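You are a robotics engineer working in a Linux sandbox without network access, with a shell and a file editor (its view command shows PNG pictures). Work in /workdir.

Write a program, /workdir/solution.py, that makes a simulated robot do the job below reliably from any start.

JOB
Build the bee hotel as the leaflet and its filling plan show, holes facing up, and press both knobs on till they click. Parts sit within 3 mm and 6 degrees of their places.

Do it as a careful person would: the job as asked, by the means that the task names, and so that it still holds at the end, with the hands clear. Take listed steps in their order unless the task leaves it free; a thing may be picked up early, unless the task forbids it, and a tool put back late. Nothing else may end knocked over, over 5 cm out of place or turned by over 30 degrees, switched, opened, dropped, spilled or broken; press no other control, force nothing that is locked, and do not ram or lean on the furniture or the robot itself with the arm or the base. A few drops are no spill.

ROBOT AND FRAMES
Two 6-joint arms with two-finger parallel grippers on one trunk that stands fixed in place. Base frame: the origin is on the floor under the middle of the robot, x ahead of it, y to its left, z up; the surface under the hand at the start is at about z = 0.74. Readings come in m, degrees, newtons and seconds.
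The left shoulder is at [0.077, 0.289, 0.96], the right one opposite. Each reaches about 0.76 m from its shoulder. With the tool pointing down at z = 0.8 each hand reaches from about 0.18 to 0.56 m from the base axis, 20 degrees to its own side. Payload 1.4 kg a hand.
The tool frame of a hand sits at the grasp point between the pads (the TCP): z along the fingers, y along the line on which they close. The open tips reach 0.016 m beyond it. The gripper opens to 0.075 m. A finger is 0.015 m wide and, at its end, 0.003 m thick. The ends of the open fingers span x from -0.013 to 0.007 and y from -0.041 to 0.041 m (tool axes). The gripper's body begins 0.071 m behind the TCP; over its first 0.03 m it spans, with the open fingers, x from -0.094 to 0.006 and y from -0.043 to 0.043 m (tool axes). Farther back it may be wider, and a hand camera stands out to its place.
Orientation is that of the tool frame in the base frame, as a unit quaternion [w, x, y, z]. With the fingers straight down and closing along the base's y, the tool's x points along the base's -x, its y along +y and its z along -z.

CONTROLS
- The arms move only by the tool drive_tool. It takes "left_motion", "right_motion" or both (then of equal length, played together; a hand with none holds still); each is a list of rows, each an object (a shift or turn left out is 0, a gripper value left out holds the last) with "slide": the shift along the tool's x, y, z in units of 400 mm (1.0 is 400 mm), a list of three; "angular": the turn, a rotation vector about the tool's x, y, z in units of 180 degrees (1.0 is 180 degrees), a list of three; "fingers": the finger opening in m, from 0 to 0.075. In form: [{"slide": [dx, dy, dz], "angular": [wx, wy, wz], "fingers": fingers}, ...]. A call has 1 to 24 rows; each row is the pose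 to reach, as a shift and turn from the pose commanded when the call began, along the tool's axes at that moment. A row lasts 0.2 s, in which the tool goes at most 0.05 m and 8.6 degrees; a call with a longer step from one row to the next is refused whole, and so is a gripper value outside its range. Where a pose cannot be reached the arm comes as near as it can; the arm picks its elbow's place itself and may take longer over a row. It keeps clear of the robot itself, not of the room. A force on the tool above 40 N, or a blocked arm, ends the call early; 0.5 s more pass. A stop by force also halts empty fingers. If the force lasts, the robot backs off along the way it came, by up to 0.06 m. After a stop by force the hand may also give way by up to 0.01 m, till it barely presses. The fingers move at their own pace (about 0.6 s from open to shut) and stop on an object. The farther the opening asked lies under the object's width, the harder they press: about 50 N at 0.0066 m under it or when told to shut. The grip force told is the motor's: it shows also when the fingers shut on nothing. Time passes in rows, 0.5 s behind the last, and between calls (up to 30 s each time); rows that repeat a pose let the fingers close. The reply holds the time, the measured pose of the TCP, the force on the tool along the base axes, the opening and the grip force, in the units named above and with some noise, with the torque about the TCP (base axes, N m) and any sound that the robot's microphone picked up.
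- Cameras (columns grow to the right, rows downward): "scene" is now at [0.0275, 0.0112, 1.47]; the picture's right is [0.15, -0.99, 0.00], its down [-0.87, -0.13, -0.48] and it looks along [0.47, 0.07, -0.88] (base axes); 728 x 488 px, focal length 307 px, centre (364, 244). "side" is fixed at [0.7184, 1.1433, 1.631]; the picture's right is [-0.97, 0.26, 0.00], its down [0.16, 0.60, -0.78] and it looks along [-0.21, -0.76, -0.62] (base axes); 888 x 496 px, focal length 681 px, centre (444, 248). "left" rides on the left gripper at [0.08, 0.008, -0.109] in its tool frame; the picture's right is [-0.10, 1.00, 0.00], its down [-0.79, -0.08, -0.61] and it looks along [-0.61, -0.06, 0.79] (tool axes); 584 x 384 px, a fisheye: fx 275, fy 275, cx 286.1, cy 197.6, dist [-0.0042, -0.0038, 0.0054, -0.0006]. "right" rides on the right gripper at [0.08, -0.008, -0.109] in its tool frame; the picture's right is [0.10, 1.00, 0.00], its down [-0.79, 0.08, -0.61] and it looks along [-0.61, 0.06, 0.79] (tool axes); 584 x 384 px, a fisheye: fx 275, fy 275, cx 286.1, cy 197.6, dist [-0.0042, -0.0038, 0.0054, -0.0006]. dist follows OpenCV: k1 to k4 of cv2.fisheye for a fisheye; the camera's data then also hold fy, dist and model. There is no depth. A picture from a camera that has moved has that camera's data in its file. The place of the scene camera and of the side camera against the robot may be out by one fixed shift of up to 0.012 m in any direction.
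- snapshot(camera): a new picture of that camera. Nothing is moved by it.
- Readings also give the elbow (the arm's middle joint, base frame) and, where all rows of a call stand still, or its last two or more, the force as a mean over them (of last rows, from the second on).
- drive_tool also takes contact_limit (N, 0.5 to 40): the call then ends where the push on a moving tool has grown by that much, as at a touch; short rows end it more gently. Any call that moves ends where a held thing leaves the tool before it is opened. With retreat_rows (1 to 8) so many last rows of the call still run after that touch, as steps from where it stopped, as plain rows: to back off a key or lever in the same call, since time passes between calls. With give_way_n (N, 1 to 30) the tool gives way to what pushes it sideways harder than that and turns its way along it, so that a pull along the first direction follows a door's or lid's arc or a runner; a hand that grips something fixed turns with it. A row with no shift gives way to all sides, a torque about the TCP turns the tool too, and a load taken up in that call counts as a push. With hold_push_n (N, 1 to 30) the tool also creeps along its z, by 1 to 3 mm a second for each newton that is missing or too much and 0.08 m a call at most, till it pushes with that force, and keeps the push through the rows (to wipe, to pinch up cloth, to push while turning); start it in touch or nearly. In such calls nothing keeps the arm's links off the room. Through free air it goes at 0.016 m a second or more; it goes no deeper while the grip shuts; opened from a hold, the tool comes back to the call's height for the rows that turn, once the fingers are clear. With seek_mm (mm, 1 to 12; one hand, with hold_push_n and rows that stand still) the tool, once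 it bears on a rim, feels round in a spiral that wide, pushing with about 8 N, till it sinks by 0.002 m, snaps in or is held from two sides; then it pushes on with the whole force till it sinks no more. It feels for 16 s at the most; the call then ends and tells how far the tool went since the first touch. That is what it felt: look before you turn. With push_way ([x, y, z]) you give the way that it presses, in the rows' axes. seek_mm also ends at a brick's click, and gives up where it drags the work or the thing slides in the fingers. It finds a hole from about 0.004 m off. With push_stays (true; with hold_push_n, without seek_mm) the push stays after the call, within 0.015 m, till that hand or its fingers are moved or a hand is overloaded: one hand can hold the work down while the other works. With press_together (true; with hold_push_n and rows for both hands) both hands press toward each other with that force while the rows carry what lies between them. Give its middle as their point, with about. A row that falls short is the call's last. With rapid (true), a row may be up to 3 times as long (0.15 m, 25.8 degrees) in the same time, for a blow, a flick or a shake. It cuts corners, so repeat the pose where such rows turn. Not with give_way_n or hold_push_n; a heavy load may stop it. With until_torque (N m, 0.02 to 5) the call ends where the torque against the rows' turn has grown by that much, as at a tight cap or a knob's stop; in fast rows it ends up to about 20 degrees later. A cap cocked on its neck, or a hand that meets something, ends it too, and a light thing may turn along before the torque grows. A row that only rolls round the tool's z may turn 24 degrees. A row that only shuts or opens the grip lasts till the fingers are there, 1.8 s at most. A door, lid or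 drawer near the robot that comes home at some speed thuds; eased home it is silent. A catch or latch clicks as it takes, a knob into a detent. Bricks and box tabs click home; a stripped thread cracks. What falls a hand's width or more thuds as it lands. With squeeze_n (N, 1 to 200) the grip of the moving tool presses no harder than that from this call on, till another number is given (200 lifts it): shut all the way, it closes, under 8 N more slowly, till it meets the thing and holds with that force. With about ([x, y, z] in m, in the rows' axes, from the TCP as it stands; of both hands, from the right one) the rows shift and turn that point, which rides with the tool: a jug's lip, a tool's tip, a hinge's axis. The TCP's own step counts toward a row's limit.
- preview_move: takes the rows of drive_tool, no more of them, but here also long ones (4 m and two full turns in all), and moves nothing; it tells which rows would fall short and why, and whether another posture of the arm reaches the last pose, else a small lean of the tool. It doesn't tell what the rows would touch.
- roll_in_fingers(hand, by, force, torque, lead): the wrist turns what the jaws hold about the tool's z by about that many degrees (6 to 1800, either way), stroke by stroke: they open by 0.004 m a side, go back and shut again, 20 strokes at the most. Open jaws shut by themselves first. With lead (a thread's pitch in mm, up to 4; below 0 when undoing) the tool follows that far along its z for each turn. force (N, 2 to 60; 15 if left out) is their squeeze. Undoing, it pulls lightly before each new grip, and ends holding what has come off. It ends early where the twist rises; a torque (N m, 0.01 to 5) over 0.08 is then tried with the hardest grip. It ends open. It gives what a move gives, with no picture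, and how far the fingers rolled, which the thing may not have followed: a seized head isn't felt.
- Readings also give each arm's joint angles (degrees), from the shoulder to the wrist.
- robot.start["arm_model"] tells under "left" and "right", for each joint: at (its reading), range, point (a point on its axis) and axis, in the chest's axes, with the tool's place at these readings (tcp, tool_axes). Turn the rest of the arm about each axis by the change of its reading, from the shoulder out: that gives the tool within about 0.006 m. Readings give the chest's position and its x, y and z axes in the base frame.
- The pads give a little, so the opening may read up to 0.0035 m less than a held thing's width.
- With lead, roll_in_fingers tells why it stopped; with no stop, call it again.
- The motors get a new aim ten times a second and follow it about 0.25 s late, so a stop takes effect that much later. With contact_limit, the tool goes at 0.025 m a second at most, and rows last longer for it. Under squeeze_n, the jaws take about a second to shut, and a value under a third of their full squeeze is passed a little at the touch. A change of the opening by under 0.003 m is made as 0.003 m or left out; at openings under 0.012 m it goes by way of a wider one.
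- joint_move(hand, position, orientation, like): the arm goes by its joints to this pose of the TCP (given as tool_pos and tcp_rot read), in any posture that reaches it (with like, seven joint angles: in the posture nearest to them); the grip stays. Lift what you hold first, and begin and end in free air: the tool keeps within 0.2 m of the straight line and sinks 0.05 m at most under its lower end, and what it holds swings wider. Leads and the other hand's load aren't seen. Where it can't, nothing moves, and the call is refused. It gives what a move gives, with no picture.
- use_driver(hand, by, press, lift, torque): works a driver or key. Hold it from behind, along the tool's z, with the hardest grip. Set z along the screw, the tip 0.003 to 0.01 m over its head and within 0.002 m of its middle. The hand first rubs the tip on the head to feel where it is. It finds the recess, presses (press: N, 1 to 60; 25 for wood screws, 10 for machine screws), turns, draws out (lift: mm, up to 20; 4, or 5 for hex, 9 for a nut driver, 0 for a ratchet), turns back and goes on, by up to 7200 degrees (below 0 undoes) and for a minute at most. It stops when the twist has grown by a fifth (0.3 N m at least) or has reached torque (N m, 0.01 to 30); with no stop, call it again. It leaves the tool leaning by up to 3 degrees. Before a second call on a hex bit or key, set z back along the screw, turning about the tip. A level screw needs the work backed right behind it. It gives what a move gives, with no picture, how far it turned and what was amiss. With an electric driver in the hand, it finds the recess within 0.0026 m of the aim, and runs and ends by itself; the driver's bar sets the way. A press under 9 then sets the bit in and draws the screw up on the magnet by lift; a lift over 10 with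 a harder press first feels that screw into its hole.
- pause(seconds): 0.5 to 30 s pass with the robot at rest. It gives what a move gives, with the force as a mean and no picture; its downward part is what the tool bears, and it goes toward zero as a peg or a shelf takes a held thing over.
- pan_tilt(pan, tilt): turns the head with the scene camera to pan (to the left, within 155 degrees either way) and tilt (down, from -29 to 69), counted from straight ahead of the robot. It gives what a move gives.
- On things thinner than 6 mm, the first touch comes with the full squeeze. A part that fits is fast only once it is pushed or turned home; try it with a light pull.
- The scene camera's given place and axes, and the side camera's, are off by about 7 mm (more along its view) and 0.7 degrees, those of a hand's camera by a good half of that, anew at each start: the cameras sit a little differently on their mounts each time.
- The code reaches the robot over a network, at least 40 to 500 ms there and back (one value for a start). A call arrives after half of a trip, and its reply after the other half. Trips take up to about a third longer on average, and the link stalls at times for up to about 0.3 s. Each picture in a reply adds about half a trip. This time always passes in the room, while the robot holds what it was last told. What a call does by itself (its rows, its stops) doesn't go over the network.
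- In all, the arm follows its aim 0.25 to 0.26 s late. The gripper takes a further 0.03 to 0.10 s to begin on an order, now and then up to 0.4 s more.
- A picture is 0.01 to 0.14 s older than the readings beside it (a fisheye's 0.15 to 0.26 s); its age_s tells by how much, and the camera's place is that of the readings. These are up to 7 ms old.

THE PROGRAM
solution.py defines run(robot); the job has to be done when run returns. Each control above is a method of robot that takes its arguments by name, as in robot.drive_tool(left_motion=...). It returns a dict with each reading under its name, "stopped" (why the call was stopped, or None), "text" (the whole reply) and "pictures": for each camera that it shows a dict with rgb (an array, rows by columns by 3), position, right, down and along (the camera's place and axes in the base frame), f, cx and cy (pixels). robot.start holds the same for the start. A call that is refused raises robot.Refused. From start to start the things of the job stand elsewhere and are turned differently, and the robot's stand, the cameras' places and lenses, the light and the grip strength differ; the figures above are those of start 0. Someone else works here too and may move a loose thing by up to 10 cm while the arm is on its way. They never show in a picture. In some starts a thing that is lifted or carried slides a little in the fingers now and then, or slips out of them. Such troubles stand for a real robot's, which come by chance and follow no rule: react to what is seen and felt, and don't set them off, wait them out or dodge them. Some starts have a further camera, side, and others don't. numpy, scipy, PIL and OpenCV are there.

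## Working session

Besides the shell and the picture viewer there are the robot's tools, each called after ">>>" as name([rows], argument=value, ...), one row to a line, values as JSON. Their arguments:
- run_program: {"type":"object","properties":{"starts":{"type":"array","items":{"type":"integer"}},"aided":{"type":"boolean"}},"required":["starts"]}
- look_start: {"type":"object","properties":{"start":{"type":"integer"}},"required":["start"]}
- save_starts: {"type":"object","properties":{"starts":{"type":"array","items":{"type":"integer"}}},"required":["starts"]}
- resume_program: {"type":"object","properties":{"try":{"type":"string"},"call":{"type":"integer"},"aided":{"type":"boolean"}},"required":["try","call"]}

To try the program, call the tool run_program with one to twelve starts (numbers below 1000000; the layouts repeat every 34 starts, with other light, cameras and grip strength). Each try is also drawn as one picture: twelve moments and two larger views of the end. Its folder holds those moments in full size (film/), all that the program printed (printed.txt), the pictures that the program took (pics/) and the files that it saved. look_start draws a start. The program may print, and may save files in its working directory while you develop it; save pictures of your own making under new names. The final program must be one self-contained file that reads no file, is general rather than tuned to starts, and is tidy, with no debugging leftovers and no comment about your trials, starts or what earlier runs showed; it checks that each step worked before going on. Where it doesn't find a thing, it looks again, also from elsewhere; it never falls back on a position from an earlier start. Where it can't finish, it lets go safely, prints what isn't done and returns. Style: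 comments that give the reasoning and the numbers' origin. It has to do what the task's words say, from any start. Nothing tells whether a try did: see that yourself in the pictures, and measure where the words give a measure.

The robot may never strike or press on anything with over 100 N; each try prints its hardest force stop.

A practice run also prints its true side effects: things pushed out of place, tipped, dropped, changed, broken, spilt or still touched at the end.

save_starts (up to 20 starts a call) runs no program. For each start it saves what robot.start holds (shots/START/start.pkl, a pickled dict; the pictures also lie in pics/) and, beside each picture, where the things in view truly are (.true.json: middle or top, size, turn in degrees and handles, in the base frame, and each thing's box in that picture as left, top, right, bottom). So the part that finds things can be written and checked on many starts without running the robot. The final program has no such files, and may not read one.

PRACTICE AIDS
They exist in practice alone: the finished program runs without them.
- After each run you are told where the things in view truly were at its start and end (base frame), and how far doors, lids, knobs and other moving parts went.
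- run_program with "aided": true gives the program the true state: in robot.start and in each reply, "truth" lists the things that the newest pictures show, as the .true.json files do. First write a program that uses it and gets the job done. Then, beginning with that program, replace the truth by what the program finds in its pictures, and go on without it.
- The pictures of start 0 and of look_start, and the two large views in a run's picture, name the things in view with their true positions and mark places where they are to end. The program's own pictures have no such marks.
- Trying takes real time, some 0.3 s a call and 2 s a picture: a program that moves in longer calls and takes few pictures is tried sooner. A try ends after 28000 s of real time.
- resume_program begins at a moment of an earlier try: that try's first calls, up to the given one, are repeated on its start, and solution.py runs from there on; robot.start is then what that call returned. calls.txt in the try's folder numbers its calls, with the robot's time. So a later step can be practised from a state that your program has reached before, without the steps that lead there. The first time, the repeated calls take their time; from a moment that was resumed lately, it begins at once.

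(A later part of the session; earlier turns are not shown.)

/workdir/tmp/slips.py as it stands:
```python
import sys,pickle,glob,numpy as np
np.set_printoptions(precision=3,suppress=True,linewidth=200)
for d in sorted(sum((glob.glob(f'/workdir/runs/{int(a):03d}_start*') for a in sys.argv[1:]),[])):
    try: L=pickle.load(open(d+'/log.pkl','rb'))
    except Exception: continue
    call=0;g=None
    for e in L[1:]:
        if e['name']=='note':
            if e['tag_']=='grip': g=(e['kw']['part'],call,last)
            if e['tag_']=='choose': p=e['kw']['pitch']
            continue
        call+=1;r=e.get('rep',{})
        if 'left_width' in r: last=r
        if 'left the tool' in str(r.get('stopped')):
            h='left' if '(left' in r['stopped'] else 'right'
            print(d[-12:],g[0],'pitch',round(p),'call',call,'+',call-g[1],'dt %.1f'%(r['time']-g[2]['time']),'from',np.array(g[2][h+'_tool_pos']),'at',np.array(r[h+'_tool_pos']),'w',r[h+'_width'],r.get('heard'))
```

```bash
cd /workdir && cat src/86_insert.py src/90_build.py
```

```text
# ---------------------------------------------------------------------------------------------
# Putting a part in.  The gaps, 0.7 to 1.2 mm a side, are no wider than the arm's errors, so a
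# part goes in leaning: its lowest corner dips well inside the opening, is swept into the
# opening's corner, and the part is stood up as it sinks.  The arm's springs take up the rest.
# ---------------------------------------------------------------------------------------------

# For each kind: the leading corner, and keys of the way in.  A key is the corner's shift from its
# place (x, y, and z from where it meets the rim; mm), the lean toward x and y, and the yaw.
# The sweeps overshoot by 4 to 6 mm, which presses with about 1 N; the house slides at 3 N.
STRAIGHT_IN = (0, 0), [(0, 0, 5, 0, 0, 0), (0, 0, -5, 0, 0, 0)]
CORNER_FIRST = [(-3.7, -3.7, 5, 7, 7, 0), (-3.7, -3.7, -5, 7, 7, 0), (4, 4, -8, 7, 7, 0), (3, 3, -13, 4, 4, 0),
                (1, 1, -20, 0, 0, 0)]
ENTRIES = {
    # One end finds its groove; the other is lowered over the middle of its own, and swung home.
    "long": ((86, 6), [(-3.8, -3.3, 5, 4.5, 22, 0), (-3.8, -3.3, -3.5, 4.5, 22, 0), (2, -1.5, -4.5, 4.5, 22, 0),
                       (3, 7, -7, 4.5, 22, 0.8), (7, 7, -8, 4.5, 22, 1.6), (7, 6, -8, -0.3, 22, 1.6),
                       (7, 7, -9, -0.6, 22, -0.7), (4, 5, -13, 0, 10, -0.2), (0, 0, -20, 0, 0, 0)]),
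    # One end slides down the wall, which leads the notches over the long dividers one by one.
    "short": ((80, 0), [(-3, 0, 5, 5, 0, 0), (-3, 0, -3, 5, 0, 0), (5, 0, -5, 5, 0, 0), (4, 0, -18, 5, 0, 0),
                        (1, 0, -22, 0, 0, 0)]),
    "block": ((22, 22), CORNER_FIRST), "clay": ((22, 22), CORNER_FIRST),
    "log": ((15.6, 15.6), CORNER_FIRST), "reeds": ((15.2, 15.2), CORNER_FIRST),
    "guard": STRAIGHT_IN, "knob": STRAIGHT_IN,              # the pegs' rounded tops lead them
}
PRESSES = (4, 8, 12, 15, 19, 24, 30)                        # newtons; push fits take up to 30


class Seat:
    """A place for a part: its pose on a holder (None is the table), and how far over that the part
    first meets anything."""

    def __init__(self, kind, T, entry=0.0, holder="house"):
        self.kind, self.pose, self.entry, self.holder, self.filled = kind, T, entry, holder, False

    def margins(self, hand, name, grips):
        return hand.rate(name, hand.world.pose(self.holder) @ self.pose, grips, LEAVE_GAP, self.entry + 8 * MM)


class Insertion:
    """Brings the part in a hand's fingers into a seat and lets it go there."""

    def __init__(self, hand, seat):
        self.hand, self.seat, self.part = hand, seat, hand.part
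        self.eyes, self.world = hand.eyes, hand.world
        self.corner, self.keys = ENTRIES[seat.kind] if seat.holder else STRAIGHT_IN
        self.spin, self.sides, self.key = np.eye(4), (1, 1), np.zeros(6)

    def place(self):
        return self.world.pose(self.seat.holder) @ self.seat.pose

    def grip(self):
        return inv(self.world.local[self.part])

    def tools(self, keys):
        """Tool poses for keys, mirrored so that the corner on the chosen sides leads."""
        sx, sy = self.sides
        keys = np.asarray(keys, float) * [sx, sy, 1, sx, sy, sx * sy]
        corner = np.r_[np.multiply(self.corner, self.sides), 0] * MM
        x, y, yaw = np.moveaxis(keys[..., 3:] * DEG, -1, 0)
        part = pose(corner + keys[..., :3] * MM + UP * self.seat.entry, turn(2, yaw) @ turn(1, x) @ turn(0, -y))
        return self.place() @ part @ pose(-corner) @ self.spin @ self.grip()

    def room(self, sides):
        self.sides, bodies = sides, self.eyes.bodies([self.part])
        tools = self.tools(self.keys)
        return min(self.hand.joint_room(tools).min(), self.hand.free_room(tools, self.hand.width, bodies).min())

    def height(self):
        """Of the part over the rim, in millimetres."""
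        note("at", part=self.part, off=off(inv(self.place()) @ self.world.pose(self.part) @ inv(self.spin)), force=self.hand.reply[self.hand.hand + "_wrist_force"])  #dbg
        return (self.world.pose(self.part)[2, 3] - self.place()[2, 3] - self.seat.entry) / MM

    def look(self):
        """Measures the part in the fingers and the house in one picture.  False if the house has moved."""
        view = self.eyes.picture(self.hand.hand)
        self.hand.measure_held(view)
        if not self.seat.holder or self.eyes.measure(view, "house", on_table("house", 8, 4)):
            return True
        self.eyes.find(view, Colours(view, self.world.pose(view.camera)), "house", ["house"])
        return False

    def lead_through(self, keys, top):
        keys = np.vstack([self.key, keys])
        steps = np.vstack([np.linspace(a, b, 6)[1:] for a, b in zip(keys, keys[1:])])
        self.hand.follow(self.hand.angles_for(self.tools(steps)), top, touching=True)
        self.key = keys[-1]

    def hover(self, attempt):
        """Goes to the first key.  Each attempt leads with another corner, as far as there is room."""
        turns = symmetries(self.part)
        margins = self.seat.margins(self.hand, self.part, turns @ self.grip())
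        if margins.max() < -2:
            raise Setback(f"this grip on {self.part} does not suit its place")
        self.spin = turns[margins.argmax()]
        upright = self.place() @ self.spin @ self.grip()
        self.hand.travel(self.hand.angles_for(way_up(upright, self.place()[2, 3])[-1]))
        if not self.look():
            return False
        rooms = {sides: self.room(sides) for sides in itertools.product((1, -1), repeat=2)}
        fitting = [sides for sides in sorted(rooms, key=rooms.get, reverse=True)
                   if rooms[sides] >= min(3, max(rooms.values()))]
        self.sides, self.key = fitting[attempt % len(fitting)], np.array(self.keys[0])
        note("hover", sides=self.sides, room=rooms[self.sides])  #dbg
        self.hand.glide(shifted(self.tools(self.key), 10 * MM * UP), STEADY)
        if not self.look():
            return False
        # What the arm lacks after this slow descent it would also lack in the next.
        self.hand.glide(self.tools(self.key), SLOW)
        self.hand.trim = self.hand.goal - self.hand.angles
        note("trim", trim=self.hand.trim / DEG * 10)  #dbg
        return True

    def jiggle(self, height, radius):
        """Two circles with a little twist, leaning on whatever is in the way with under 2 N."""
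        note("wiggle")  #dbg
        angle = np.linspace(0, 4 * np.pi, 17)
        size = radius * np.minimum(1, np.minimum(angle, angle[::-1]))
        self.lead_through(np.c_[size * np.cos(angle), size * np.sin(angle), np.full(17, height - 4.5),
                                np.zeros((17, 2)), 0.2 * size * np.sin(1.5 * angle)], SLOW)

    def enter(self):
        """True once the part is down; a knob need only be over its peg, since it is pressed later."""
        floor = -self.seat.entry / MM
        down = -2.5 if self.seat.kind == "knob" else floor + 2.5
        self.height()  #dbg
        self.lead_through(self.keys[1:], CREEP)
        radii = [4.5, 7]
        while (height := self.height()) > down and self.seat.holder:
            if height < self.key[2] + 3:                    # it has followed so far
                self.lead_through([[0, 0, max(height - 20, floor - 4), 0, 0, 0]], SLOW)
            elif height < min(floor + 7, -12):              # nothing is there to stop it but the floor
                break
            elif radii:
                self.jiggle(height, radii.pop(0))
            else:
                return False
        return True

    def press_home(self):
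        """Presses harder and harder till the click is heard."""
        self.hand.sounds = ""
        try:
            self.lead_through([[0, 0, -self.seat.entry / MM, 0, 0, 0]], CREEP)
            for push in PRESSES:
                if "snap" not in self.hand.sounds:
                    self.hand.press(push)
                    self.height()  #dbg
            self.hand.press(0)
        except Setback:                                     # a hard push may end as "blocked"
            if not self.hand.check_grip():
                raise
        return "snap" in self.hand.sounds

    def release(self):
        """Lets go, and checks from above that the part sits within the task's 3 mm and 6 degrees."""
        seat, seated = self.seat, self.seat.pose @ self.spin
        self.hand.let_go(seat.holder, seated, spread(1, 1) if seat.holder else on_table(self.part, 2, 2))
        view = self.eyes.picture(self.hand.hand)
        if seat.holder:
            self.eyes.measure(view, "house", on_table("house", 8, 4))
        self.eyes.measure(view, self.part, spread((2, 2, 10), 3))
        error = motion_of(inv(seated) @ self.world.local[self.part])
        note("placed", part=self.part, off=off(motion(error)))  #dbg
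        return np.linalg.norm(error[:3]) < 3.5 * MM and np.linalg.norm(error[3:]) < 6 * DEG

    def carry_out(self):
        for attempt in range(4):
            entered = self.hover(attempt) and self.enter()
            self.world.loosen("house", spread((1, 1, 0), (0, 0, 0.5)))
            if entered:
                break
            note("retry")  #dbg
            self.hand.rise()
        else:
            raise Setback(f"{self.part} does not go in")
        clicked = self.seat.kind != "knob" or not self.seat.holder or self.press_home()
        self.seat.filled = self.release() and clicked
        if self.seat.holder and not self.seat.filled:
            self.world.hang(self.part, None)                # it counts as loose, and is taken up again
            raise Setback(f"{self.part} is not seated")


# ---------------------------------------------------------------------------------------------
# The job.
# ---------------------------------------------------------------------------------------------

# The filling plan: its first row lies under the roof, its first column at the house's +y side.
FILLING_PLAN = [["log", "reeds", "block"], ["reeds", "log", "reeds"], ["block", "clay", "block"]]
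ACROSS = turn(2, 90 * DEG)
ENOUGH_MERIT = 3                                # of a grip: twice the error of a slow move
MOST_SETBACKS = 7                               # in one step of the leaflet


def leaflet_steps():
    def cells(*kinds):
        return [Seat(kind, pose([(1 - row) * CELL_PITCH, (1 - column) * CELL_PITCH, FLOOR]), RIM - FLOOR)
                for row, line_of_kinds in enumerate(FILLING_PLAN)
                for column, kind in enumerate(line_of_kinds) if kind in kinds]
    return {
        "long dividers": [Seat("long", pose([s * CELL_PITCH / 2, 0, FLOOR], ACROSS), RIM - FLOOR) for s in (1, -1)],
        "short dividers": [Seat("short", pose([0, s * CELL_PITCH / 2, FLOOR]), RIM - FLOOR) for s in (1, -1)],
        "clay and drilled blocks": cells("clay", "block"), "logs": cells("log"), "reed bundles": cells("reeds"),
        "bird guard": [Seat("guard", pose([0, 0, POST_TOP], ACROSS), PEG_TOP - POST_TOP)],
        "knobs": [Seat("knob", pose([0, s * PEG_OUT, KNOB_SEAT]), PEG_TOP - KNOB_SEAT) for s in (1, -1)],
    }


class Builder:
    """Merits are arrays by hand and by pitch."""

    def __init__(self, robot):
        self.robot, self.world = robot, Map()
        self.eyes = Eyes(robot, self.world)
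        self.hands = [Hand(robot, hand, self.eyes) for hand in SIDE]
        self.uncalibrated = list(self.hands)
        self.steps, self.rack_drawn = leaflet_steps(), False
        self.tried = collections.defaultdict(lambda: np.zeros((len(SIDE), len(PITCHES))))

    # -- Looking

    def look_for(self, names):
        """Looks from the head, and for what is hidden from there, from the hands."""
        self.eyes.survey("scene")
        for hand in self.hands:
            for y in (0.55, 0.25, -0.05):
                if not set(names) <= set(self.eyes.known):
                    hand.face(np.array([0.42, y * SIDE[hand.hand], TABLE]))
                    self.eyes.survey(hand.hand)
            hand.park()
        if "house" not in self.eyes.known:
            raise Setback("the house is not in sight")

    # -- Choosing

    def take_merits(self, part, place):
        return np.array([merit(hand.taking(part, place, grips_for(part)).max(0)) for hand in self.hands])

    def leave_merits(self, seat):
        merits = np.array([merit(seat.margins(hand, seat.kind, grips_for(seat.kind))) for hand in self.hands])
        # Beyond a pitch of 28 degrees a knob's 17 N bend the wrist till the arm counts as blocked.
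        return merits - (seat.kind == "knob") * np.maximum(PITCHES / DEG - 28, 0)

    def choose(self, seats):
        """Shares the loose parts out among the seats; gives the best pair and its merits at both ends."""
        kinds = [seat.kind for seat in seats]
        parts = [name for name in self.eyes.known if kind_of(name) in kinds and self.world.parent[name] != "house"]
        if not parts:
            raise Setback("no part for this step is in sight")
        # One that is stuck in the house comes out first.
        parts = [part for part in parts if np.linalg.norm(self.world.between("house", part)[0][:2, 3]) < 0.12] or parts
        takes = {part: self.take_merits(part, self.world.pose(part)) - 2 * self.tried[part] for part in parts}
        leaves = {seat: self.leave_merits(seat) for seat in seats}
        worth = {(part, seat): joint_merit(takes[part], leaves[seat]).max()
                 for part in parts for seat in seats if kind_of(part) == seat.kind}
        sharings = [[pair for pair in zip(parts, order) if pair in worth] for order in itertools.permutations(seats)]
        pairs = max(sharings, key=lambda pairs: sum(100 + max(worth[pair], -10) for pair in pairs))
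        part, seat = max(pairs, key=worth.get)
        return part, seat, takes[part], leaves[seat]

    def free_spots(self, part, hand):
        """Seats on the table, best first: with room round them, well in reach, and near the house."""
        base = arm_base(hand.hand)
        spots = facing_away(patch(np.arange(270, 520, 25), np.arange(-550, 551, 25), [TABLE / MM]), base)
        footprints = put(spots, np.vstack([part_points(part), [0, 0, 0]]) + UP * 31 * MM)
        things = self.eyes.bodies([part, "robot"])
        room = np.minimum(clearance(things, footprints), clearance(things, footprints - UP * 28 * MM))
        detour = (abs(np.linalg.norm((spots[:, :3, 3] - base)[:, :2], axis=1) - 0.42)
                  + 0.3 * np.linalg.norm(spots[:, :3, 3] - self.world.pose("house")[:3, 3], axis=1))
        return [Seat(kind_of(part), T, holder=None) for T in spots[np.argsort(detour + 20 * (30 * MM - room))[:24]]]

    def stopover(self, part, takes, leaves):
        """A spot that suits both the first grip and a second one for the seat."""
        best = (-np.inf, None, None)
        for spot in self.free_spots(part, self.hands[takes.max(1).argmax()]):
            there = self.take_merits(part, spot.pose)
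            worth = min(np.minimum(takes, there).max(), np.minimum(there, leaves).max() + 3)
            if worth > best[0]:
                best = worth, spot, there
            if worth > min(9, takes.max() - 1, leaves.max() + 2):
                break
        return best

    # -- Doing

    def draw_rack(self):
        """A board may stand too near the robot's deck for the fingers.  The rack is then drawn out by
        another board, once and by 30 mm at most: things may end 50 mm from where they stood."""
        merits = {board: self.take_merits(board, self.world.pose(board)) for board in self.eyes.held_by("rack")}
        board = max(merits, key=lambda board: merits[board].max())
        side, pitch = np.unravel_index(merits[board].argmax(), merits[board].shape)
        hand, slot, rack = self.hands[side], self.world.local[board], self.world.pose("rack")
        pulls = np.arange(30, 0, -4)[:, None] * MM * rack[:3, 1] * np.sign(rack[0, 1])
        bulk = put(pose(pulls) @ rack, patch(np.linspace(-86, 86, 13), np.linspace(-85, 85, 13), [10]))
        pull = pulls[np.argmax(np.minimum(clearance(self.eyes.bodies(["robot", "rack", *merits]), bulk), 3 * MM))]
        note("draw", part=board, pull=pull / MM)  #dbg
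        hand.grasp(board, pitch)
        self.rack_drawn = True
        hand.glide(shifted(hand.tool, pull), SLOW)
        drawn = self.world.pose(board)[:3, 3] - put(self.world.pose("rack"), slot[:3, 3])
        self.world.add("rack", None, shifted(self.world.pose("rack"), drawn * [1, 1, 0]), on_table("rack", 4, 2))
        hand.glide(hand.tool, SLOW)                         # takes the strain off before the fingers open
        hand.let_go("rack", slot, SLOT_PLAY)

    def move_one(self, seats):
        """Brings a part to its seat or, if no one grip serves at both ends, to a stopover."""
        part, seat, takes, leaves = self.choose(seats)
        if takes.max() < ENOUGH_MERIT and self.world.parent[part] == "rack" and not self.rack_drawn:
            return self.draw_rack()
        direct, merits = np.minimum(takes, leaves).max(), joint_merit(takes, leaves)
        if direct < min(ENOUGH_MERIT, takes.max() - 2, leaves.max() - 2):
            worth, spot, there = self.stopover(part, takes, leaves)
            if worth > direct + 2:
                seat, merits = spot, joint_merit(takes, there)
        choice = np.unravel_index(merits.argmax(), merits.shape)
        hand = self.hands[choice[0]]
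        note("choose", part=part, hand=choice[0], pitch=PITCHES[choice[1]] / DEG, take=takes[choice], leave=leaves[choice], to=seat.holder)  #dbg
        self.tried[part][choice] += 1
        hand.grasp(part, choice[1])
        hand.rise()
        Insertion(hand, seat).carry_out()

    def clear_hands(self):
        """Lifts the hands, stands what a setback has left in one of them on a free spot, and parks."""
        for hand in self.hands:
            hand.check_grip()
            if hand.is_low():
                hand.rise()
            if hand.part:
                grips = symmetries(hand.part) @ inv(self.world.local[hand.part])
                Insertion(hand, max(self.free_spots(hand.part, hand), key=lambda spot: min(
                    spot.margins(hand, hand.part, grips).max(), 10))).carry_out()
            hand.park()

    def advance(self, seats):
        """One more turn of looking and doing."""
        self.clear_hands()
        if self.uncalibrated:
            self.robot.pan_tilt(pan=0, tilt=60)             # this takes in the whole table
            self.look_for(KIT)
            while self.uncalibrated:
                self.uncalibrated[0].calibrate()
                self.uncalibrated.pop(0).park()
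        self.look_for([name for name in KIT if kind_of(name) in (seat.kind for seat in seats)])
        self.move_one(seats)

    def build(self):
        for title, seats in self.steps.items():
            setbacks = 0
            while not all(seat.filled for seat in seats):
                try:
                    self.advance([seat for seat in seats if not seat.filled])
                except Setback as setback:
                    print(f"{title}: {setback}")
                    note("SETBACK", text=str(setback))  #dbg
                    setbacks += 1
                    if setbacks == MOST_SETBACKS:
                        return
            if DBG.get("until") == title: return  #dbg


def run(robot):
    builder = Builder(robot)
    builder.build()
    for _ in range(3):
        try:
            builder.clear_hands()
            break
        except Setback as setback:
            print(setback)
    undone = [title for title, seats in builder.steps.items() if not all(seat.filled for seat in seats)]
    print("Not done: " + ", ".join(undone) if undone else "The bee hotel is built and both knobs have clicked.")
```

```bash
cd /workdir && cat dev/lib.py dev/rec.py dev/opt.py dev/show.py dev/ed.py dev/fits.py tmp/t.py; cat dev/replay.py; ls runs | tail -30
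```

```text
# dev helpers on top of the src modules
import glob,pickle,json,time,sys,os
for _f in sorted(glob.glob('/workdir/src/*.py')): exec(compile(open(_f).read(),_f,'exec'))
exec(open('/workdir/dev/zoom.py').read())
sys.path.insert(0,'/workdir/dev'); from mont import mont
from scipy.spatial import cKDTree
np.set_printoptions(precision=4,suppress=True,linewidth=170)
def rundir(n,s=None): return glob.glob(f'/workdir/runs/{n:03d}_start{"*" if s is None else s}')[0]
def logof(n,s=None): return pickle.load(open(rundir(n,s)+'/log.pkl','rb'))
def truth(s):
    th={}
    for f in glob.glob(f'/workdir/shots/{s}/pics/*.true.json'):
        for t in json.load(open(f))['things']: th[(t['name'],tuple(t['centre']))]=t
    return list(th.values())
def shot(s): return pickle.load(open(f'/workdir/shots/{s}/start.pkl','rb'))
def snaps(n,s=None):
    """(call, camera, picture, last readings, truth) for each snapshot of a run"""
    L=logof(n,s);d=rundir(n,s);out=[]
    if 'tag' in L[0]:
        for i,e in enumerate(L):
            if 'left_width' in e: rd=e
            if i and e['pics']:
                for c,p in e['pics'].items(): out.append((i,c,p,rd,e.get('truth')))
        return out
    F=sorted((f for f in glob.glob(d+'/pics/*.png') if not os.path.basename(f).startswith('000')),key=lambda f:int(os.path.basename(f).split('_')[0]))
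    for i,e in enumerate(L):
        if 'rep' not in e: continue
        if 'left_width' in e['rep']: rd=e['rep']
        if e['name']=='snapshot':
            for c,p in e['rep']['pictures'].items():
                f=F.pop(0) if F else None
                if f and c in f: out.append((i,c,dict(p,rgb=cv2.imread(f)[...,::-1].copy()),rd,e['rep'].get('truth')))
    return out
def toolof(rd,h):
    w,x,y,z=rd[h+'_tcp_rot'];return pose(rd[h+'_tool_pos'],Rotation.from_quat([x,y,z,w]).as_matrix())
def tpose(t): return pose([t['centre'][0],t['centre'][1],t['foot_top_z'][0]],turn(2,t.get('yaw',0)*DEG))
def over(view,fits,s=1.5,crop=None,flip=True):
    P=[(f.pixels[f.on_edge],(0,255,0)) for f in fits if hasattr(f,'pixels')]+[(f.pixels[~f.on_edge],(0,0,255)) for f in fits if hasattr(f,'pixels')]
    H,W=view.usable.shape;b=(0,0,W,H)
    if crop:
        px=np.vstack([p for p,_ in P]);c=(px.min(0)+px.max(0))/2;r=np.ptp(px,axis=0).max()/2+8;s=crop/2/r
        b=(max(0,int(c[0]-r)),max(0,int(c[1]-r)),min(W,int(c[0]+r)),min(H,int(c[1]+r)))
    return zoom(np.clip(view.image,0,255).astype(np.uint8),*b,s,P,0,flip and view.fisheye is not None)
def bundle(build,P,views,free,plan=(3,3,2,2,1.5,1,1,1),prior=2.):
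    """views: [[(view,arg,screens)],T,T0,C]; build(P,arg)->Shape; parameters in mm"""
    P=dict(P);P0=dict(P);n=len(free)
    for sig in plan:
        H=np.eye(n)/prior**2;b=np.array([P0[k]-P[k] for k in free])/prior**2;st=[];qs=[];cache={}
        for grp,T,T0,C in views:
            W0=np.linalg.inv(C);A=W0.copy();B=np.zeros((6,n));a=W0@motion_of(inv(T)@T0)
            for view,arg,scr in grp:
                if arg not in cache: cache[arg]=[build(P,arg)]+[build({**P,k:P[k]+0.01},arg) for k in free]
                M=cache[arg];X,D=view.showing(M[0],T,scr)
                if len(X)<8: continue
                uv,nn,J=view.linearised(T,X,D);J=(nn[:,None]@J)[:,0];r,g=view.nearest_edges(uv,nn,sig);w=g**2/(g**2+36)/(1+(r/(0.8*sig))**2)**2
                qs.append(np.mean((abs(r)<1)&(g>4)));K=[]
                for m in M[1:]:
                    Y=m.outline(inv(T)[:3,3])[0];d,i=cKDTree(Y).query(X);K.append(((Y[i]-X)*J[:,:3]).sum(1)/0.01*(d<1e-4))
                K=np.array(K).T;A+=J.T@(J*w[:,None]);B+=J.T@(K*w[:,None]);a+=J.T@(w*r);H+=K.T@(K*w[:,None]);b+=K.T@(w*r)
            Ai=np.linalg.inv(A);H-=B.T@Ai@B;b-=B.T@Ai@a;st.append((Ai,a,B))
        d=np.linalg.solve(H,b)
        for k,x in zip(free,d):P[k]+=x
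        for v,s in zip(views,st): v[1]=v[1]@motion(s[0]@(s[1]-s[2]@d))
    sd=np.sqrt(np.diag(np.linalg.inv(H)))
    print('q %.3f'%np.mean(qs),' '.join(f'{k}={P[k]:.2f}({s:.2f})' for k,s in zip(free,sd)))
    return P
def kindof(n): return [k for a,k in (('log','log'),('drill','block'),('clay','clay'),('reed','reeds'),('guard','guard'),('long','long'),('short','short'),('knob','knob')) if a in n][0]


# ---- development only: records every call for offline replay
import pickle as _pk, traceback as _tb, time as _tm
_REC = None
def note(tag, **kw):
    if _REC is not None: _REC.log.append(dict(name='note', tag_=tag, kw=kw))
def off(T): return (motion_of(T) / np.r_[[MM] * 3, [DEG] * 3]).round(1)
def note_fit(eyes, view, name, fit, lw):
    note('fit', name=name, match=round(float(fit.match), 2), n=fit.samples, lw=bool(np.ndim(lw)), pic=_REC.npic,
         _px=getattr(fit, 'pixels', np.zeros((0, 2))).astype(np.float32), _on=getattr(fit, 'on_edge', None), _pose=fit.pose, _cam=view.camera)
def note_state(eyes):
    w = eyes.world
    note('state', _w=dict(parent=dict(w.parent), local=dict(w.local), slot=dict(w.slot), cov=w.cov.astype(np.float32), angles=dict(w.angles), zero=dict(w.zero)),
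         _known=list(eyes.known), _close=set(eyes.seen_close), _width={h: a.width for h, a in eyes.arms.items()}, _pic=_REC.npic)
class _Rec:
    def __init__(s, robot):
        s.r = robot; s.start = robot.start; s.Refused = robot.Refused; s.log = []; s.npic = 0; s.add('start', {}, robot.start); s.t0=_tm.time()
    def add(s, name, kw, rep):
        d = dict(rep); d['pictures'] = {c: {k: v for k, v in p.items() if k != 'rgb'} for c, p in rep.get('pictures', {}).items()}
        s.npic += name == 'snapshot'
        s.log.append(dict(name=name, kw=kw, rep=d, wall=_tm.time()))
    def __getattr__(s, name):
        f = getattr(s.r, name)
        def call(**kw):
            try: rep = f(**kw)
            except s.Refused as e:
                s.log.append(dict(name=name, kw=kw, refused=str(e))); raise
            s.add(name, kw, rep); return rep
        return call
_run = run
def run(robot):
    global _REC
    _REC = rec = _Rec(robot)
    _setup(robot)
    try: _run(rec)
    except Exception:
        note('EXC', text=_tb.format_exc()); raise
    finally:
        _pk.dump(rec.log, open('log.pkl', 'wb'))
DBG = {}
def _setup(robot):
    pass
# show.py RUN START [from] [to] [tags]: the notes of a try
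import sys,pickle,glob,numpy as np
np.set_printoptions(precision=1,suppress=True,linewidth=200)
def fmt(v):
    if isinstance(v,float): return f'{v:.1f}'
    if isinstance(v,(np.ndarray,list)) and np.ndim(v)==1: return '['+' '.join(f'{x:.1f}' for x in v)+']'
    return str(v)
def lines(n,s,skip=()):
    L=pickle.load(open(glob.glob(f'/workdir/runs/{n:03d}_start{s}')[0]+'/log.pkl','rb'));call=0;out=[];pic=None
    for e in L[1:]:
        if e['name']!='note':
            call+=1
            if 'refused' in e: out.append(f"{call} REFUSED {e['refused'][:200]}")
            elif e['rep'].get('heard'): out.append(f"{call} HEARD {e['rep']['heard']}")
            continue
        k=e['kw']
        if e['tag_'] in skip or e['tag_'] in ('state','EXC'): continue
        if e['tag_']=='fit':
            t=f"{k['name'].replace(' ','')}:{k['match']:.2f}"+('*' if k['lw'] else '')
            if pic==k['pic'] and out: out[-1]+=' '+t
            else: out.append(f"{call} p{k['pic']}{k['_cam'][0]} {t}")
            pic=k['pic']
        else: pic=None;out.append(f"{call} {e['tag_']} "+' '.join(fmt(v) if a in('part','off','text') else f'{a}={fmt(v)}' for a,v in k.items() if a[0]!='_'))
    return out
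if __name__=='__main__':
    a=sys.argv;lo=int(a[3]) if len(a)>3 else 0;hi=int(a[4]) if len(a)>4 else 10**6
    for l in lines(int(a[1]),a[2],a[5].split(',') if len(a)>5 else ()):
        if lo<=int(l.split()[0])<=hi: print(l)
import os
os.chdir('/workdir')
def sub(f,a,b,c=1):
    f=[x for x in os.listdir('src') if x.startswith(str(f))][0];f='src/'+f
    s=open(f).read(); assert a in s,(f,a); open(f,'w').write(s.replace(a,b,c))
def between(f,a,b,new):
    f=[x for x in os.listdir('src') if x.startswith(str(f))][0];f='src/'+f
    s=open(f).read(); i=s.index(a); j=s.index(b,i) if b else len(s); open(f,'w').write(s[:i]+new+s[j:])
# fits.py RUN START "[pics]" cols scale : pictures with their fits -> tmp/a.png
exec(open('/workdir/dev/lib.py').read())
a=sys.argv;L=logof(int(a[1]),a[2]);F=sorted((f for f in glob.glob(rundir(int(a[1]),a[2])+'/pics/*.png') if not os.path.basename(f).startswith('000')),key=lambda f:int(os.path.basename(f).split('_')[0]))
ims=[];sc=float(a[5]) if len(a)>5 else 1;raw=len(a)>6
for p in eval(a[3]):
    im=cv2.imread(F[p-1]);im=np.clip(255*(im/255)**.75,0,255).astype(np.uint8);im=cv2.resize(im,None,fx=sc,fy=sc,interpolation=cv2.INTER_CUBIC);t=str(p)
    for e in L:
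        if e['name']=='note' and e['tag_']=='fit' and e['kw']['pic']==p and e['kw']['_on'] is not None and not raw:
            k=e['kw'];t+=f" {k['name'][:3]}{k['match']}"
            for (x,y),on in zip((k['_px']+.5)*sc,k['_on']): cv2.circle(im,(int(x),int(y)),1,(0,255,0) if on else (0,0,255),-1)
    if 'scene' not in F[p-1]: im=im[::-1,::-1].copy()
    cv2.putText(im,t,(2,16),0,.5,(0,255,255),1);ims.append(im)
mont(ims,int(a[4]),'/workdir/tmp/a.png')
exec(open('/workdir/dev/replay.py').read().split("if __name__")[0])
def off(T): return 0
# offline: the planner and the rack search on a logged state
def builder_at(n,s,pic):
    L=logof(n,s);st=[e['kw'] for e in L if e['name']=='note' and e['tag_']=='state' and e['kw']['_pic']==pic][0]
    R=Replay(n,s);b=Builder(R);b.world.__dict__.update(st['_w']);b.world.cov=b.world.cov.astype(float);b.eyes.known=list(st['_known']);x=snaps(n,s)[pic-1]
    R.snapshot=lambda camera:{'pictures':{camera:x[2]}}
    return b
if __name__=='__main__':
    print([x for x in enumerate([c for _,c,*_ in snaps(13,48)],1) if x[1]=='scene'][:8])
    b=builder_at(13,48,9);print('long 2' in b.eyes.known);b.eyes.forget('long 2');b.eyes.forget('short 1');t=time.time();b.eyes.survey('scene');print(time.time()-t,b.eyes.held_by('rack'))
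    for s,pic in ((54,4),(47,4)):
        b=builder_at(13,s,pic);t=time.time();part,seat,takes,leaves=b.choose(b.steps['long dividers']);print(part,time.time()-t,takes.round(0),leaves.round(0),sep='\n')
        for p in ('long 1','long 2'): print(p,b.take_merits(p,b.world.pose(p)).round(0).tolist())
        t=time.time();w,spot,there=b.stopover(part,takes,leaves);print(w,spot.pose[:3,3],time.time()-t)
    b=builder_at(13,54,max(i for i,c in enumerate([c for _,c,*_ in snaps(13,54)],1) if c=='scene' and i<30));print(b.eyes.held_by('rack'));v=b.eyes.picture('scene')
    for T in IN_RACK.values():
        for n in ('long 1','short 1'):
            old=b.world.parent[n],b.world.local[n];b.world.add(n,'rack',T,4*SLOT_PLAY);print(n,T[1,3],round(b.eyes.fit(v,n,0).match,2),end='; ');b.world.add(n,*old,spread(1,1))
# replay.py RUN START: runs the current sources against a recorded try, as far as the calls agree
exec(open('/workdir/dev/lib.py').read())
class Diverged(Exception): pass
class Replay:
    class Refused(Exception): pass
    def __init__(s,n,st,strict=True):
        s.L=[e for e in logof(n,st) if e['name']!='note'];s.start=s.L[0]['rep'];s.i=0;s.strict=strict;s.npic=0
        s.F=sorted((f for f in glob.glob(rundir(n,st)+'/pics/*.png') if not os.path.basename(f).startswith('000')),key=lambda f:int(os.path.basename(f).split('_')[0]))
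    def __getattr__(s,name):
        def call(**kw):
            s.i+=1
            if s.i>=len(s.L): raise Diverged('end of log')
            e=s.L[s.i]
            if e['name']!=name: raise Diverged(f'call {s.i}: {name} instead of {e["name"]}')
            if 'refused' in e: raise s.Refused(e['refused'])
            rep=dict(e['rep'])
            if name=='snapshot':
                rep['pictures']={c:dict(p,rgb=cv2.imread(s.F[s.npic])[...,::-1].copy()) for c,p in rep['pictures'].items()};s.npic+=1
            return rep
        return call
NOTES=[];DBG={}
def note(tag,**kw): NOTES.append((tag,kw))
def note_state(eyes): pass
def note_fit(eyes,view,name,fit,lw): NOTES.append(('fit',dict(name=name,fit=fit,view=view,lw=lw)))
if __name__=='__main__':
    R=Replay(int(sys.argv[1]),sys.argv[2])
    try: run(R)
    except Diverged as e: print('diverged',e)
    print(' '.join(f"{k['name']}:{k['fit'].match:.2f}" for t,k in NOTES[-30:] if t=='fit'))
015_start81
016_start46
016_start50
016_start54
016_start59
016_start61
016_start73
016_start77
016_start80
017_start46
017_start50
017_start54
017_start80
018_start46
018_start50
018_start54
018_start59
018_start77
019_start102
019_start103
019_start104
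019_start105
019_start106
019_start107
019_start108
019_start111
019_start115
019_start91
019_start93
019_start95
```

```bash
cd /workdir && python3 dev/show.py 19 104 0 140 | cut -c1-170
```

```text
8 p1s leaflet:0.90 plan:0.89 house:0.94 rack:0.92 guard:0.94 clay:0.99 reeds1:0.93 reeds2:0.95 reeds3:0.94 log1:0.95 log2:0.91 block1:0.94 block2:0.96 block3:0.96 knob1:1
11 p2l left:0.90 house:0.86 clay:0.84
16 p3r right:0.99 house:0.90 log2:0.91
19 choose long 1 hand=1 pitch=5.0 take=13.7 leave=13.7 to=house
21 p5r rack:0.83 long1:0.71 reeds2:0.94 block2:0.95
23 p6r rack:0.87 long1:0.87 block3:0.93 reeds1:0.92
25 grip long 1 width=11.2 [0.9 -1.3 0.1 0.1 0.3 -0.2]
29 p7r long1:0.72
29 held long 1 loose=False [-0.0 0.2 -16.2 0.2 -0.3 -0.1]
29 p7r house:0.98
29 hover sides=(1, 1) room=30.0
31 p8r long1:0.65
31 held long 1 loose=False [0.1 0.0 -16.5 0.4 -0.4 0.2]
31 p8r house:0.98
32 trim trim=[-1.5 -0.1 1.5 -2.6 1.7 -0.1]
32 at long 1 [-3.3 -2.6 74.6 -22.0 4.6 1.0] force=[1.0 0.2 1.4]
38 at long 1 [0.7 -1.6 45.3 -0.3 -0.6 0.1] force=[-5.5 -2.3 0.9]
38 wiggle 
40 at long 1 [-0.9 -2.7 44.7 -0.5 -0.4 -0.2] force=[4.2 2.7 0.5]
40 wiggle 
42 at long 1 [-3.9 0.3 43.6 0.4 0.5 -0.2] force=[4.7 2.2 1.7]
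42 retry 
45 p9r long1:0.72
45 held long 1 loose=True [14.2 0.3 -17.9 -0.0 -12.5 -0.1]
45 p9r house:0.99
45 hover sides=(-1, 1) room=23.3
47 p10r long1:0.65
47 held long 1 loose=False [0.1 -0.1 -1.9 0.3 -0.4 0.1]
47 p10r house:0.96
49 trim trim=[-0.4 0.3 4.2 -5.3 3.1 1.3]
49 at long 1 [2.8 -3.6 75.9 -22.1 -4.2 -1.0] force=[3.2 3.0 -0.3]
55 at long 1 [-4.0 0.3 42.2 -0.4 0.1 -0.0] force=[-4.8 -3.3 0.4]
56 at long 1 [-3.8 -0.1 40.7 -0.5 0.0 -0.0] force=[-0.7 -0.8 14.1]
56 wiggle 
58 at long 1 [-2.5 0.2 41.7 -0.3 0.3 0.1] force=[4.5 1.0 2.5]
58 wiggle 
60 at long 1 [-0.7 0.1 42.0 -0.5 0.0 0.5] force=[4.2 1.9 2.3]
60 retry 
63 p11r long1:0.74
63 held long 1 loose=True [18.5 0.6 -16.1 0.4 -15.9 -0.0]
63 p11r house:0.99
63 hover sides=(-1, 1) room=21.7
65 p12r long1:0.64
65 held long 1 loose=False [0.7 0.4 3.0 0.5 -1.0 0.1]
65 p12r house:0.96
67 trim trim=[-0.2 1.8 0.9 -2.4 -0.3 -2.4]
67 at long 1 [3.5 -2.9 75.2 -22.0 -4.4 -0.6] force=[3.4 3.9 -0.8]
73 at long 1 [-3.2 -0.4 46.4 -0.7 0.9 -0.0] force=[-3.3 -1.7 3.5]
73 wiggle 
75 at long 1 [-3.2 -0.4 47.0 -0.3 0.6 -0.1] force=[4.7 2.0 3.3]
75 wiggle 
77 at long 1 [-0.8 0.4 47.0 -0.1 0.3 0.4] force=[4.9 0.8 1.2]
77 retry 
80 p13r long1:0.65
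80 held long 1 loose=False [0.4 0.5 2.9 0.6 -0.7 0.1]
80 p13r house:0.98
80 hover sides=(-1, 1) room=30.0
82 p14r long1:0.68
82 held long 1 loose=False [0.5 0.3 3.0 0.5 -0.8 0.2]
82 p14r house:0.94
83 trim trim=[-0.7 0.3 1.8 0.2 1.0 -0.6]
83 at long 1 [4.2 -4.1 75.3 -22.2 -4.5 -0.8] force=[0.4 -0.7 3.2]
89 at long 1 [-0.3 -0.9 46.8 -0.8 0.0 0.2] force=[-4.9 -1.1 2.0]
89 wiggle 
91 at long 1 [-0.8 0.1 47.1 -0.3 0.0 -0.1] force=[3.7 0.8 0.6]
91 wiggle 
93 at long 1 [1.3 1.7 47.3 0.2 -0.3 0.1] force=[4.5 1.7 1.0]
93 retry 
94 SETBACK long 1 does not go in
97 p15r long1:0.36
97 held long 1 loose=False [-0.0 0.7 -4.5 0.3 -0.1 0.1]
97 hover sides=(1, 1) room=18.2
99 p16r long1:0.93
99 held long 1 loose=True [-1.8 0.3 -16.5 0.6 1.7 -0.2]
100 trim trim=[0.5 -1.4 0.1 -0.4 0.9 -1.8]
100 at long 1 [-0.7 -0.8 4.5 -0.1 0.2 0.1] force=[2.9 -1.1 -1.5]
101 at long 1 [1.7 -0.2 0.4 0.0 -0.3 0.1] force=[-1.0 -0.5 5.7]
104 p17r long1:0.92
104 placed long 1 [0.1 -0.2 0.0 -0.0 0.0 0.0]
107 choose long 2 hand=1 pitch=5.0 take=13.7 leave=13.7 to=house
109 p19r rack:0.86 long2:0.91
111 p20r rack:0.81 long2:0.88
113 grip long 2 width=11.5 [-1.3 -1.7 -1.3 -0.2 -0.2 -0.1]
117 p21r long2:0.70
117 held long 2 loose=False [0.4 0.2 -0.4 0.2 -0.4 -0.0]
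117 p21r house:0.97
117 hover sides=(1, 1) room=28.2
119 p22r long2:0.79
119 held long 2 loose=False [0.4 0.3 -0.5 0.4 -0.4 -0.2]
119 p22r house:0.98
120 trim trim=[-0.1 4.0 -3.3 3.1 -2.0 -0.7]
120 at long 2 [-2.6 -2.6 74.4 -22.1 4.0 0.9] force=[0.2 -1.2 1.6]
126 at long 2 [-0.9 0.4 39.9 0.1 0.1 0.1] force=[-3.7 -1.3 1.2]
127 at long 2 [-0.6 -0.2 20.6 0.1 0.1 0.1] force=[0.1 0.1 2.3]
128 at long 2 [-0.7 0.1 1.6 0.0 0.0 -0.0] force=[0.1 -0.2 1.6]
131 p23r house:0.93 long2:1.00
131 placed long 2 [-0.5 0.0 -0.4 0.2 -0.4 -0.1]
134 choose long 1 hand=1 pitch=5.0 take=8.3 leave=13.7 to=house
137 p25r long1:0.94 reeds3:0.00
139 p26r long1:0.87 reeds3:0.00
```

```bash
cd /workdir && python3 dev/fits.py 19 104 "[7,8,9,10,11,12]" 3 1 && python3 tmp/slips.py 19
```

```text
019_start103 long 2 pitch 5 call 58 + 1 dt 2.7 from [ 0.311 -0.313  0.802] at [ 0.311 -0.313  0.873] w 0.0 None
019_start104 block 1 pitch 15 call 333 + 1 dt 2.5 from [0.548 0.186 0.827] at [0.548 0.186 0.893] w 0.0 None
019_start104 block 3 pitch 15 call 372 + 5 dt 18.0 from [ 0.38  -0.63   0.821] at [ 0.29  -0.218  0.931] w 0.0 None
019_start105 log 2 pitch 15 call 264 + 1 dt 3.6 from [ 0.57  -0.447  0.825] at [ 0.57  -0.447  0.903] w 0.0 None
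019_start108 block 1 pitch 24 call 216 + 2 dt 7.9 from [0.563 0.502 0.828] at [0.568 0.369 0.982] w 0.0 thud
```

View /workdir/tmp/a.png

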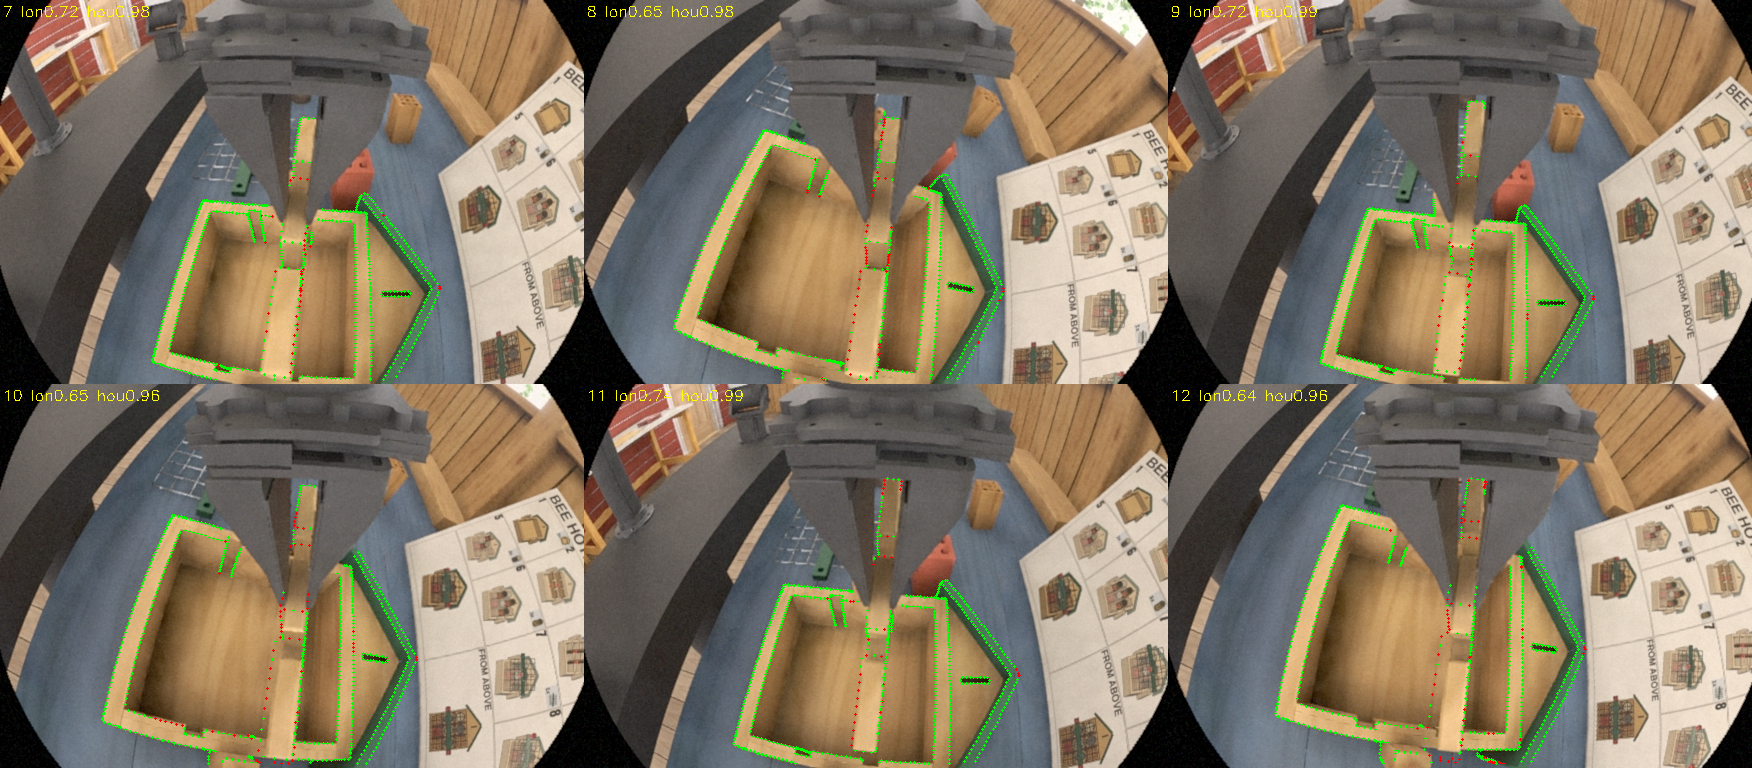

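```bash
cd /workdir && python3 dev/show.py 19 115 0 90 at | cut -c1-150 | head -60; echo; python3 dev/show.py 19 91 400 520 at,trim,held | cut -c1-200 | head -70
```

```text
8 p1s leaflet:0.87 plan:0.90 house:0.96 rack:0.89 guard:0.95 clay:0.96 reeds1:0.93 reeds2:0.90 reeds3:0.89 log1:0.93 log2:0.98 block1:0.96 block2:0.98
11 p2l left:0.88 house:0.89
16 p3r right:0.97 house:0.93
19 choose long 2 hand=1 pitch=5.0 take=13.7 leave=13.7 to=house
22 p5r rack:0.88 long2:0.95 log2:0.93 block2:0.98 reeds2:0.92 reeds3:0.93
24 p6r rack:0.83 long2:0.85
26 grip long 2 width=11.1 [0.4 1.0 -0.6 0.2 -0.1 0.0]
29 p7r long2:0.77
29 held long 2 loose=False [0.0 0.4 0.9 0.2 0.0 0.0]
29 p7r house:0.97
29 hover sides=(1, 1) room=24.2
31 p8r long2:0.85
31 held long 2 loose=False [0.0 0.3 0.9 -0.2 0.1 0.1]
31 p8r house:0.98
32 trim trim=[-0.3 1.2 -2.4 2.2 0.5 -0.2]
44 p9r house:0.93 long2:0.90
44 placed long 2 [0.0 0.1 -0.1 -0.3 -0.0 -0.4]
47 draw short 1 pull=[21.7 -3.7 0.0]
50 p11r rack:0.87 short1:0.98
52 p12r rack:0.81 short1:0.92
54 grip short 1 width=11.1 [0.3 0.1 -0.2 -0.0 -0.1 -0.1]
61 choose long 1 hand=1 pitch=-5.0 take=-1.3 leave=-12.6 to=None
64 p14r rack:0.81 long1:0.83
65 SHORT out of reach
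66 SETBACK the right arm's move was cut short (out of reach)
70 choose long 1 hand=1 pitch=5.0 take=-4.0 leave=7.4 to=house
70 approach n=1 margin=-3.7
73 p16r rack:0.87 long1:0.88
75 p17r rack:0.79 long1:0.83
76 SHORT out of reach
77 SETBACK the right arm's move was cut short (out of reach)
81 choose long 1 hand=0 pitch=24.0 take=-4.4 leave=1.0 to=house
81 approach n=1 margin=-4.1
84 p19l rack:0.69 long1:0.78
86 p20l rack:0.67 long1:0.57 reeds1:0.93
87 SHORT out of reach
88 SETBACK the left arm's move was cut short (out of reach)

401 grip guard width=15.2 [-1.9 -1.1 -0.0 0.3 -0.5 -0.1]
404 p91r guard:0.84 house:0.73
404 hover sides=(1, 1) room=29.4
406 p92r guard:0.80 house:0.68
413 p93r house:0.74 guard:0.86*
413 placed guard [-0.7 -0.6 -1.3 -3.5 0.5 0.0]
416 choose knob 1 hand=0 pitch=15.0 take=14.0 leave=14.0 to=house
419 p95l knob1:1.00
421 p96l knob1:0.98
423 grip knob 1 width=22.9 [-1.2 -1.9 0.6 0.1 -0.4 0.1]
426 p97l knob1:0.74 house:0.81
426 hover sides=(1, 1) room=15.6
428 p98l knob1:0.82 house:0.78
430 wiggle 
439 HEARD snap
443 p99l house:0.78 knob1:0.90
443 placed knob 1 [0.1 -0.5 0.2 0.1 0.1 0.0]
446 choose knob 2 hand=0 pitch=48.0 take=5.0 leave=-7.1 to=None
449 p101l knob2:1.00
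451 p102l knob2:1.00
454 grip knob 2 width=22.9 [0.3 -1.2 1.1 -0.0 -0.0 -0.1]
458 p103l knob2:0.80
458 hover sides=(1, 1) room=-0.1
460 p104l knob2:0.96
466 p105l knob2:1.00
466 placed knob 2 [-1.1 -1.0 -0.0 0.0 -0.0 -0.0]
469 choose knob 2 hand=1 pitch=32.0 take=5.2 leave=9.5 to=house
472 p107r knob2:1.00
473 REFUSED row 7 steps farther than a row can; nothing moved
473 SHORT row 7 steps farther than a row can; nothing moved
474 SETBACK the right arm's move was cut short (row 7 steps farther than a row can)
477 choose knob 2 hand=1 pitch=24.0 take=4.4 leave=13.7 to=house
480 p109r knob2:1.00
482 p110r knob2:0.97
484 grip knob 2 width=0.0 [-6.7 3.9 -15.3 -0.3 -0.6 -0.2]
485 SETBACK the fingers missed knob 2
489 p111s knob2:0.69
489 choose knob 2 hand=1 pitch=32.0 take=3.2 leave=9.5 to=house
492 p112r knob2:1.00
494 p113r knob2:1.00
496 grip knob 2 width=22.2 [0.4 0.4 -5.8 -0.6 0.1 -0.1]
500 p114r knob2:0.86 house:0.75
500 hover sides=(1, 1) room=20.5
502 p115r knob2:0.81 house:0.77
509 HEARD snap
513 p116r house:0.78 knob2:0.91
513 placed knob 2 [-0.2 0.1 -0.0 -0.1 0.1 -0.0]
```

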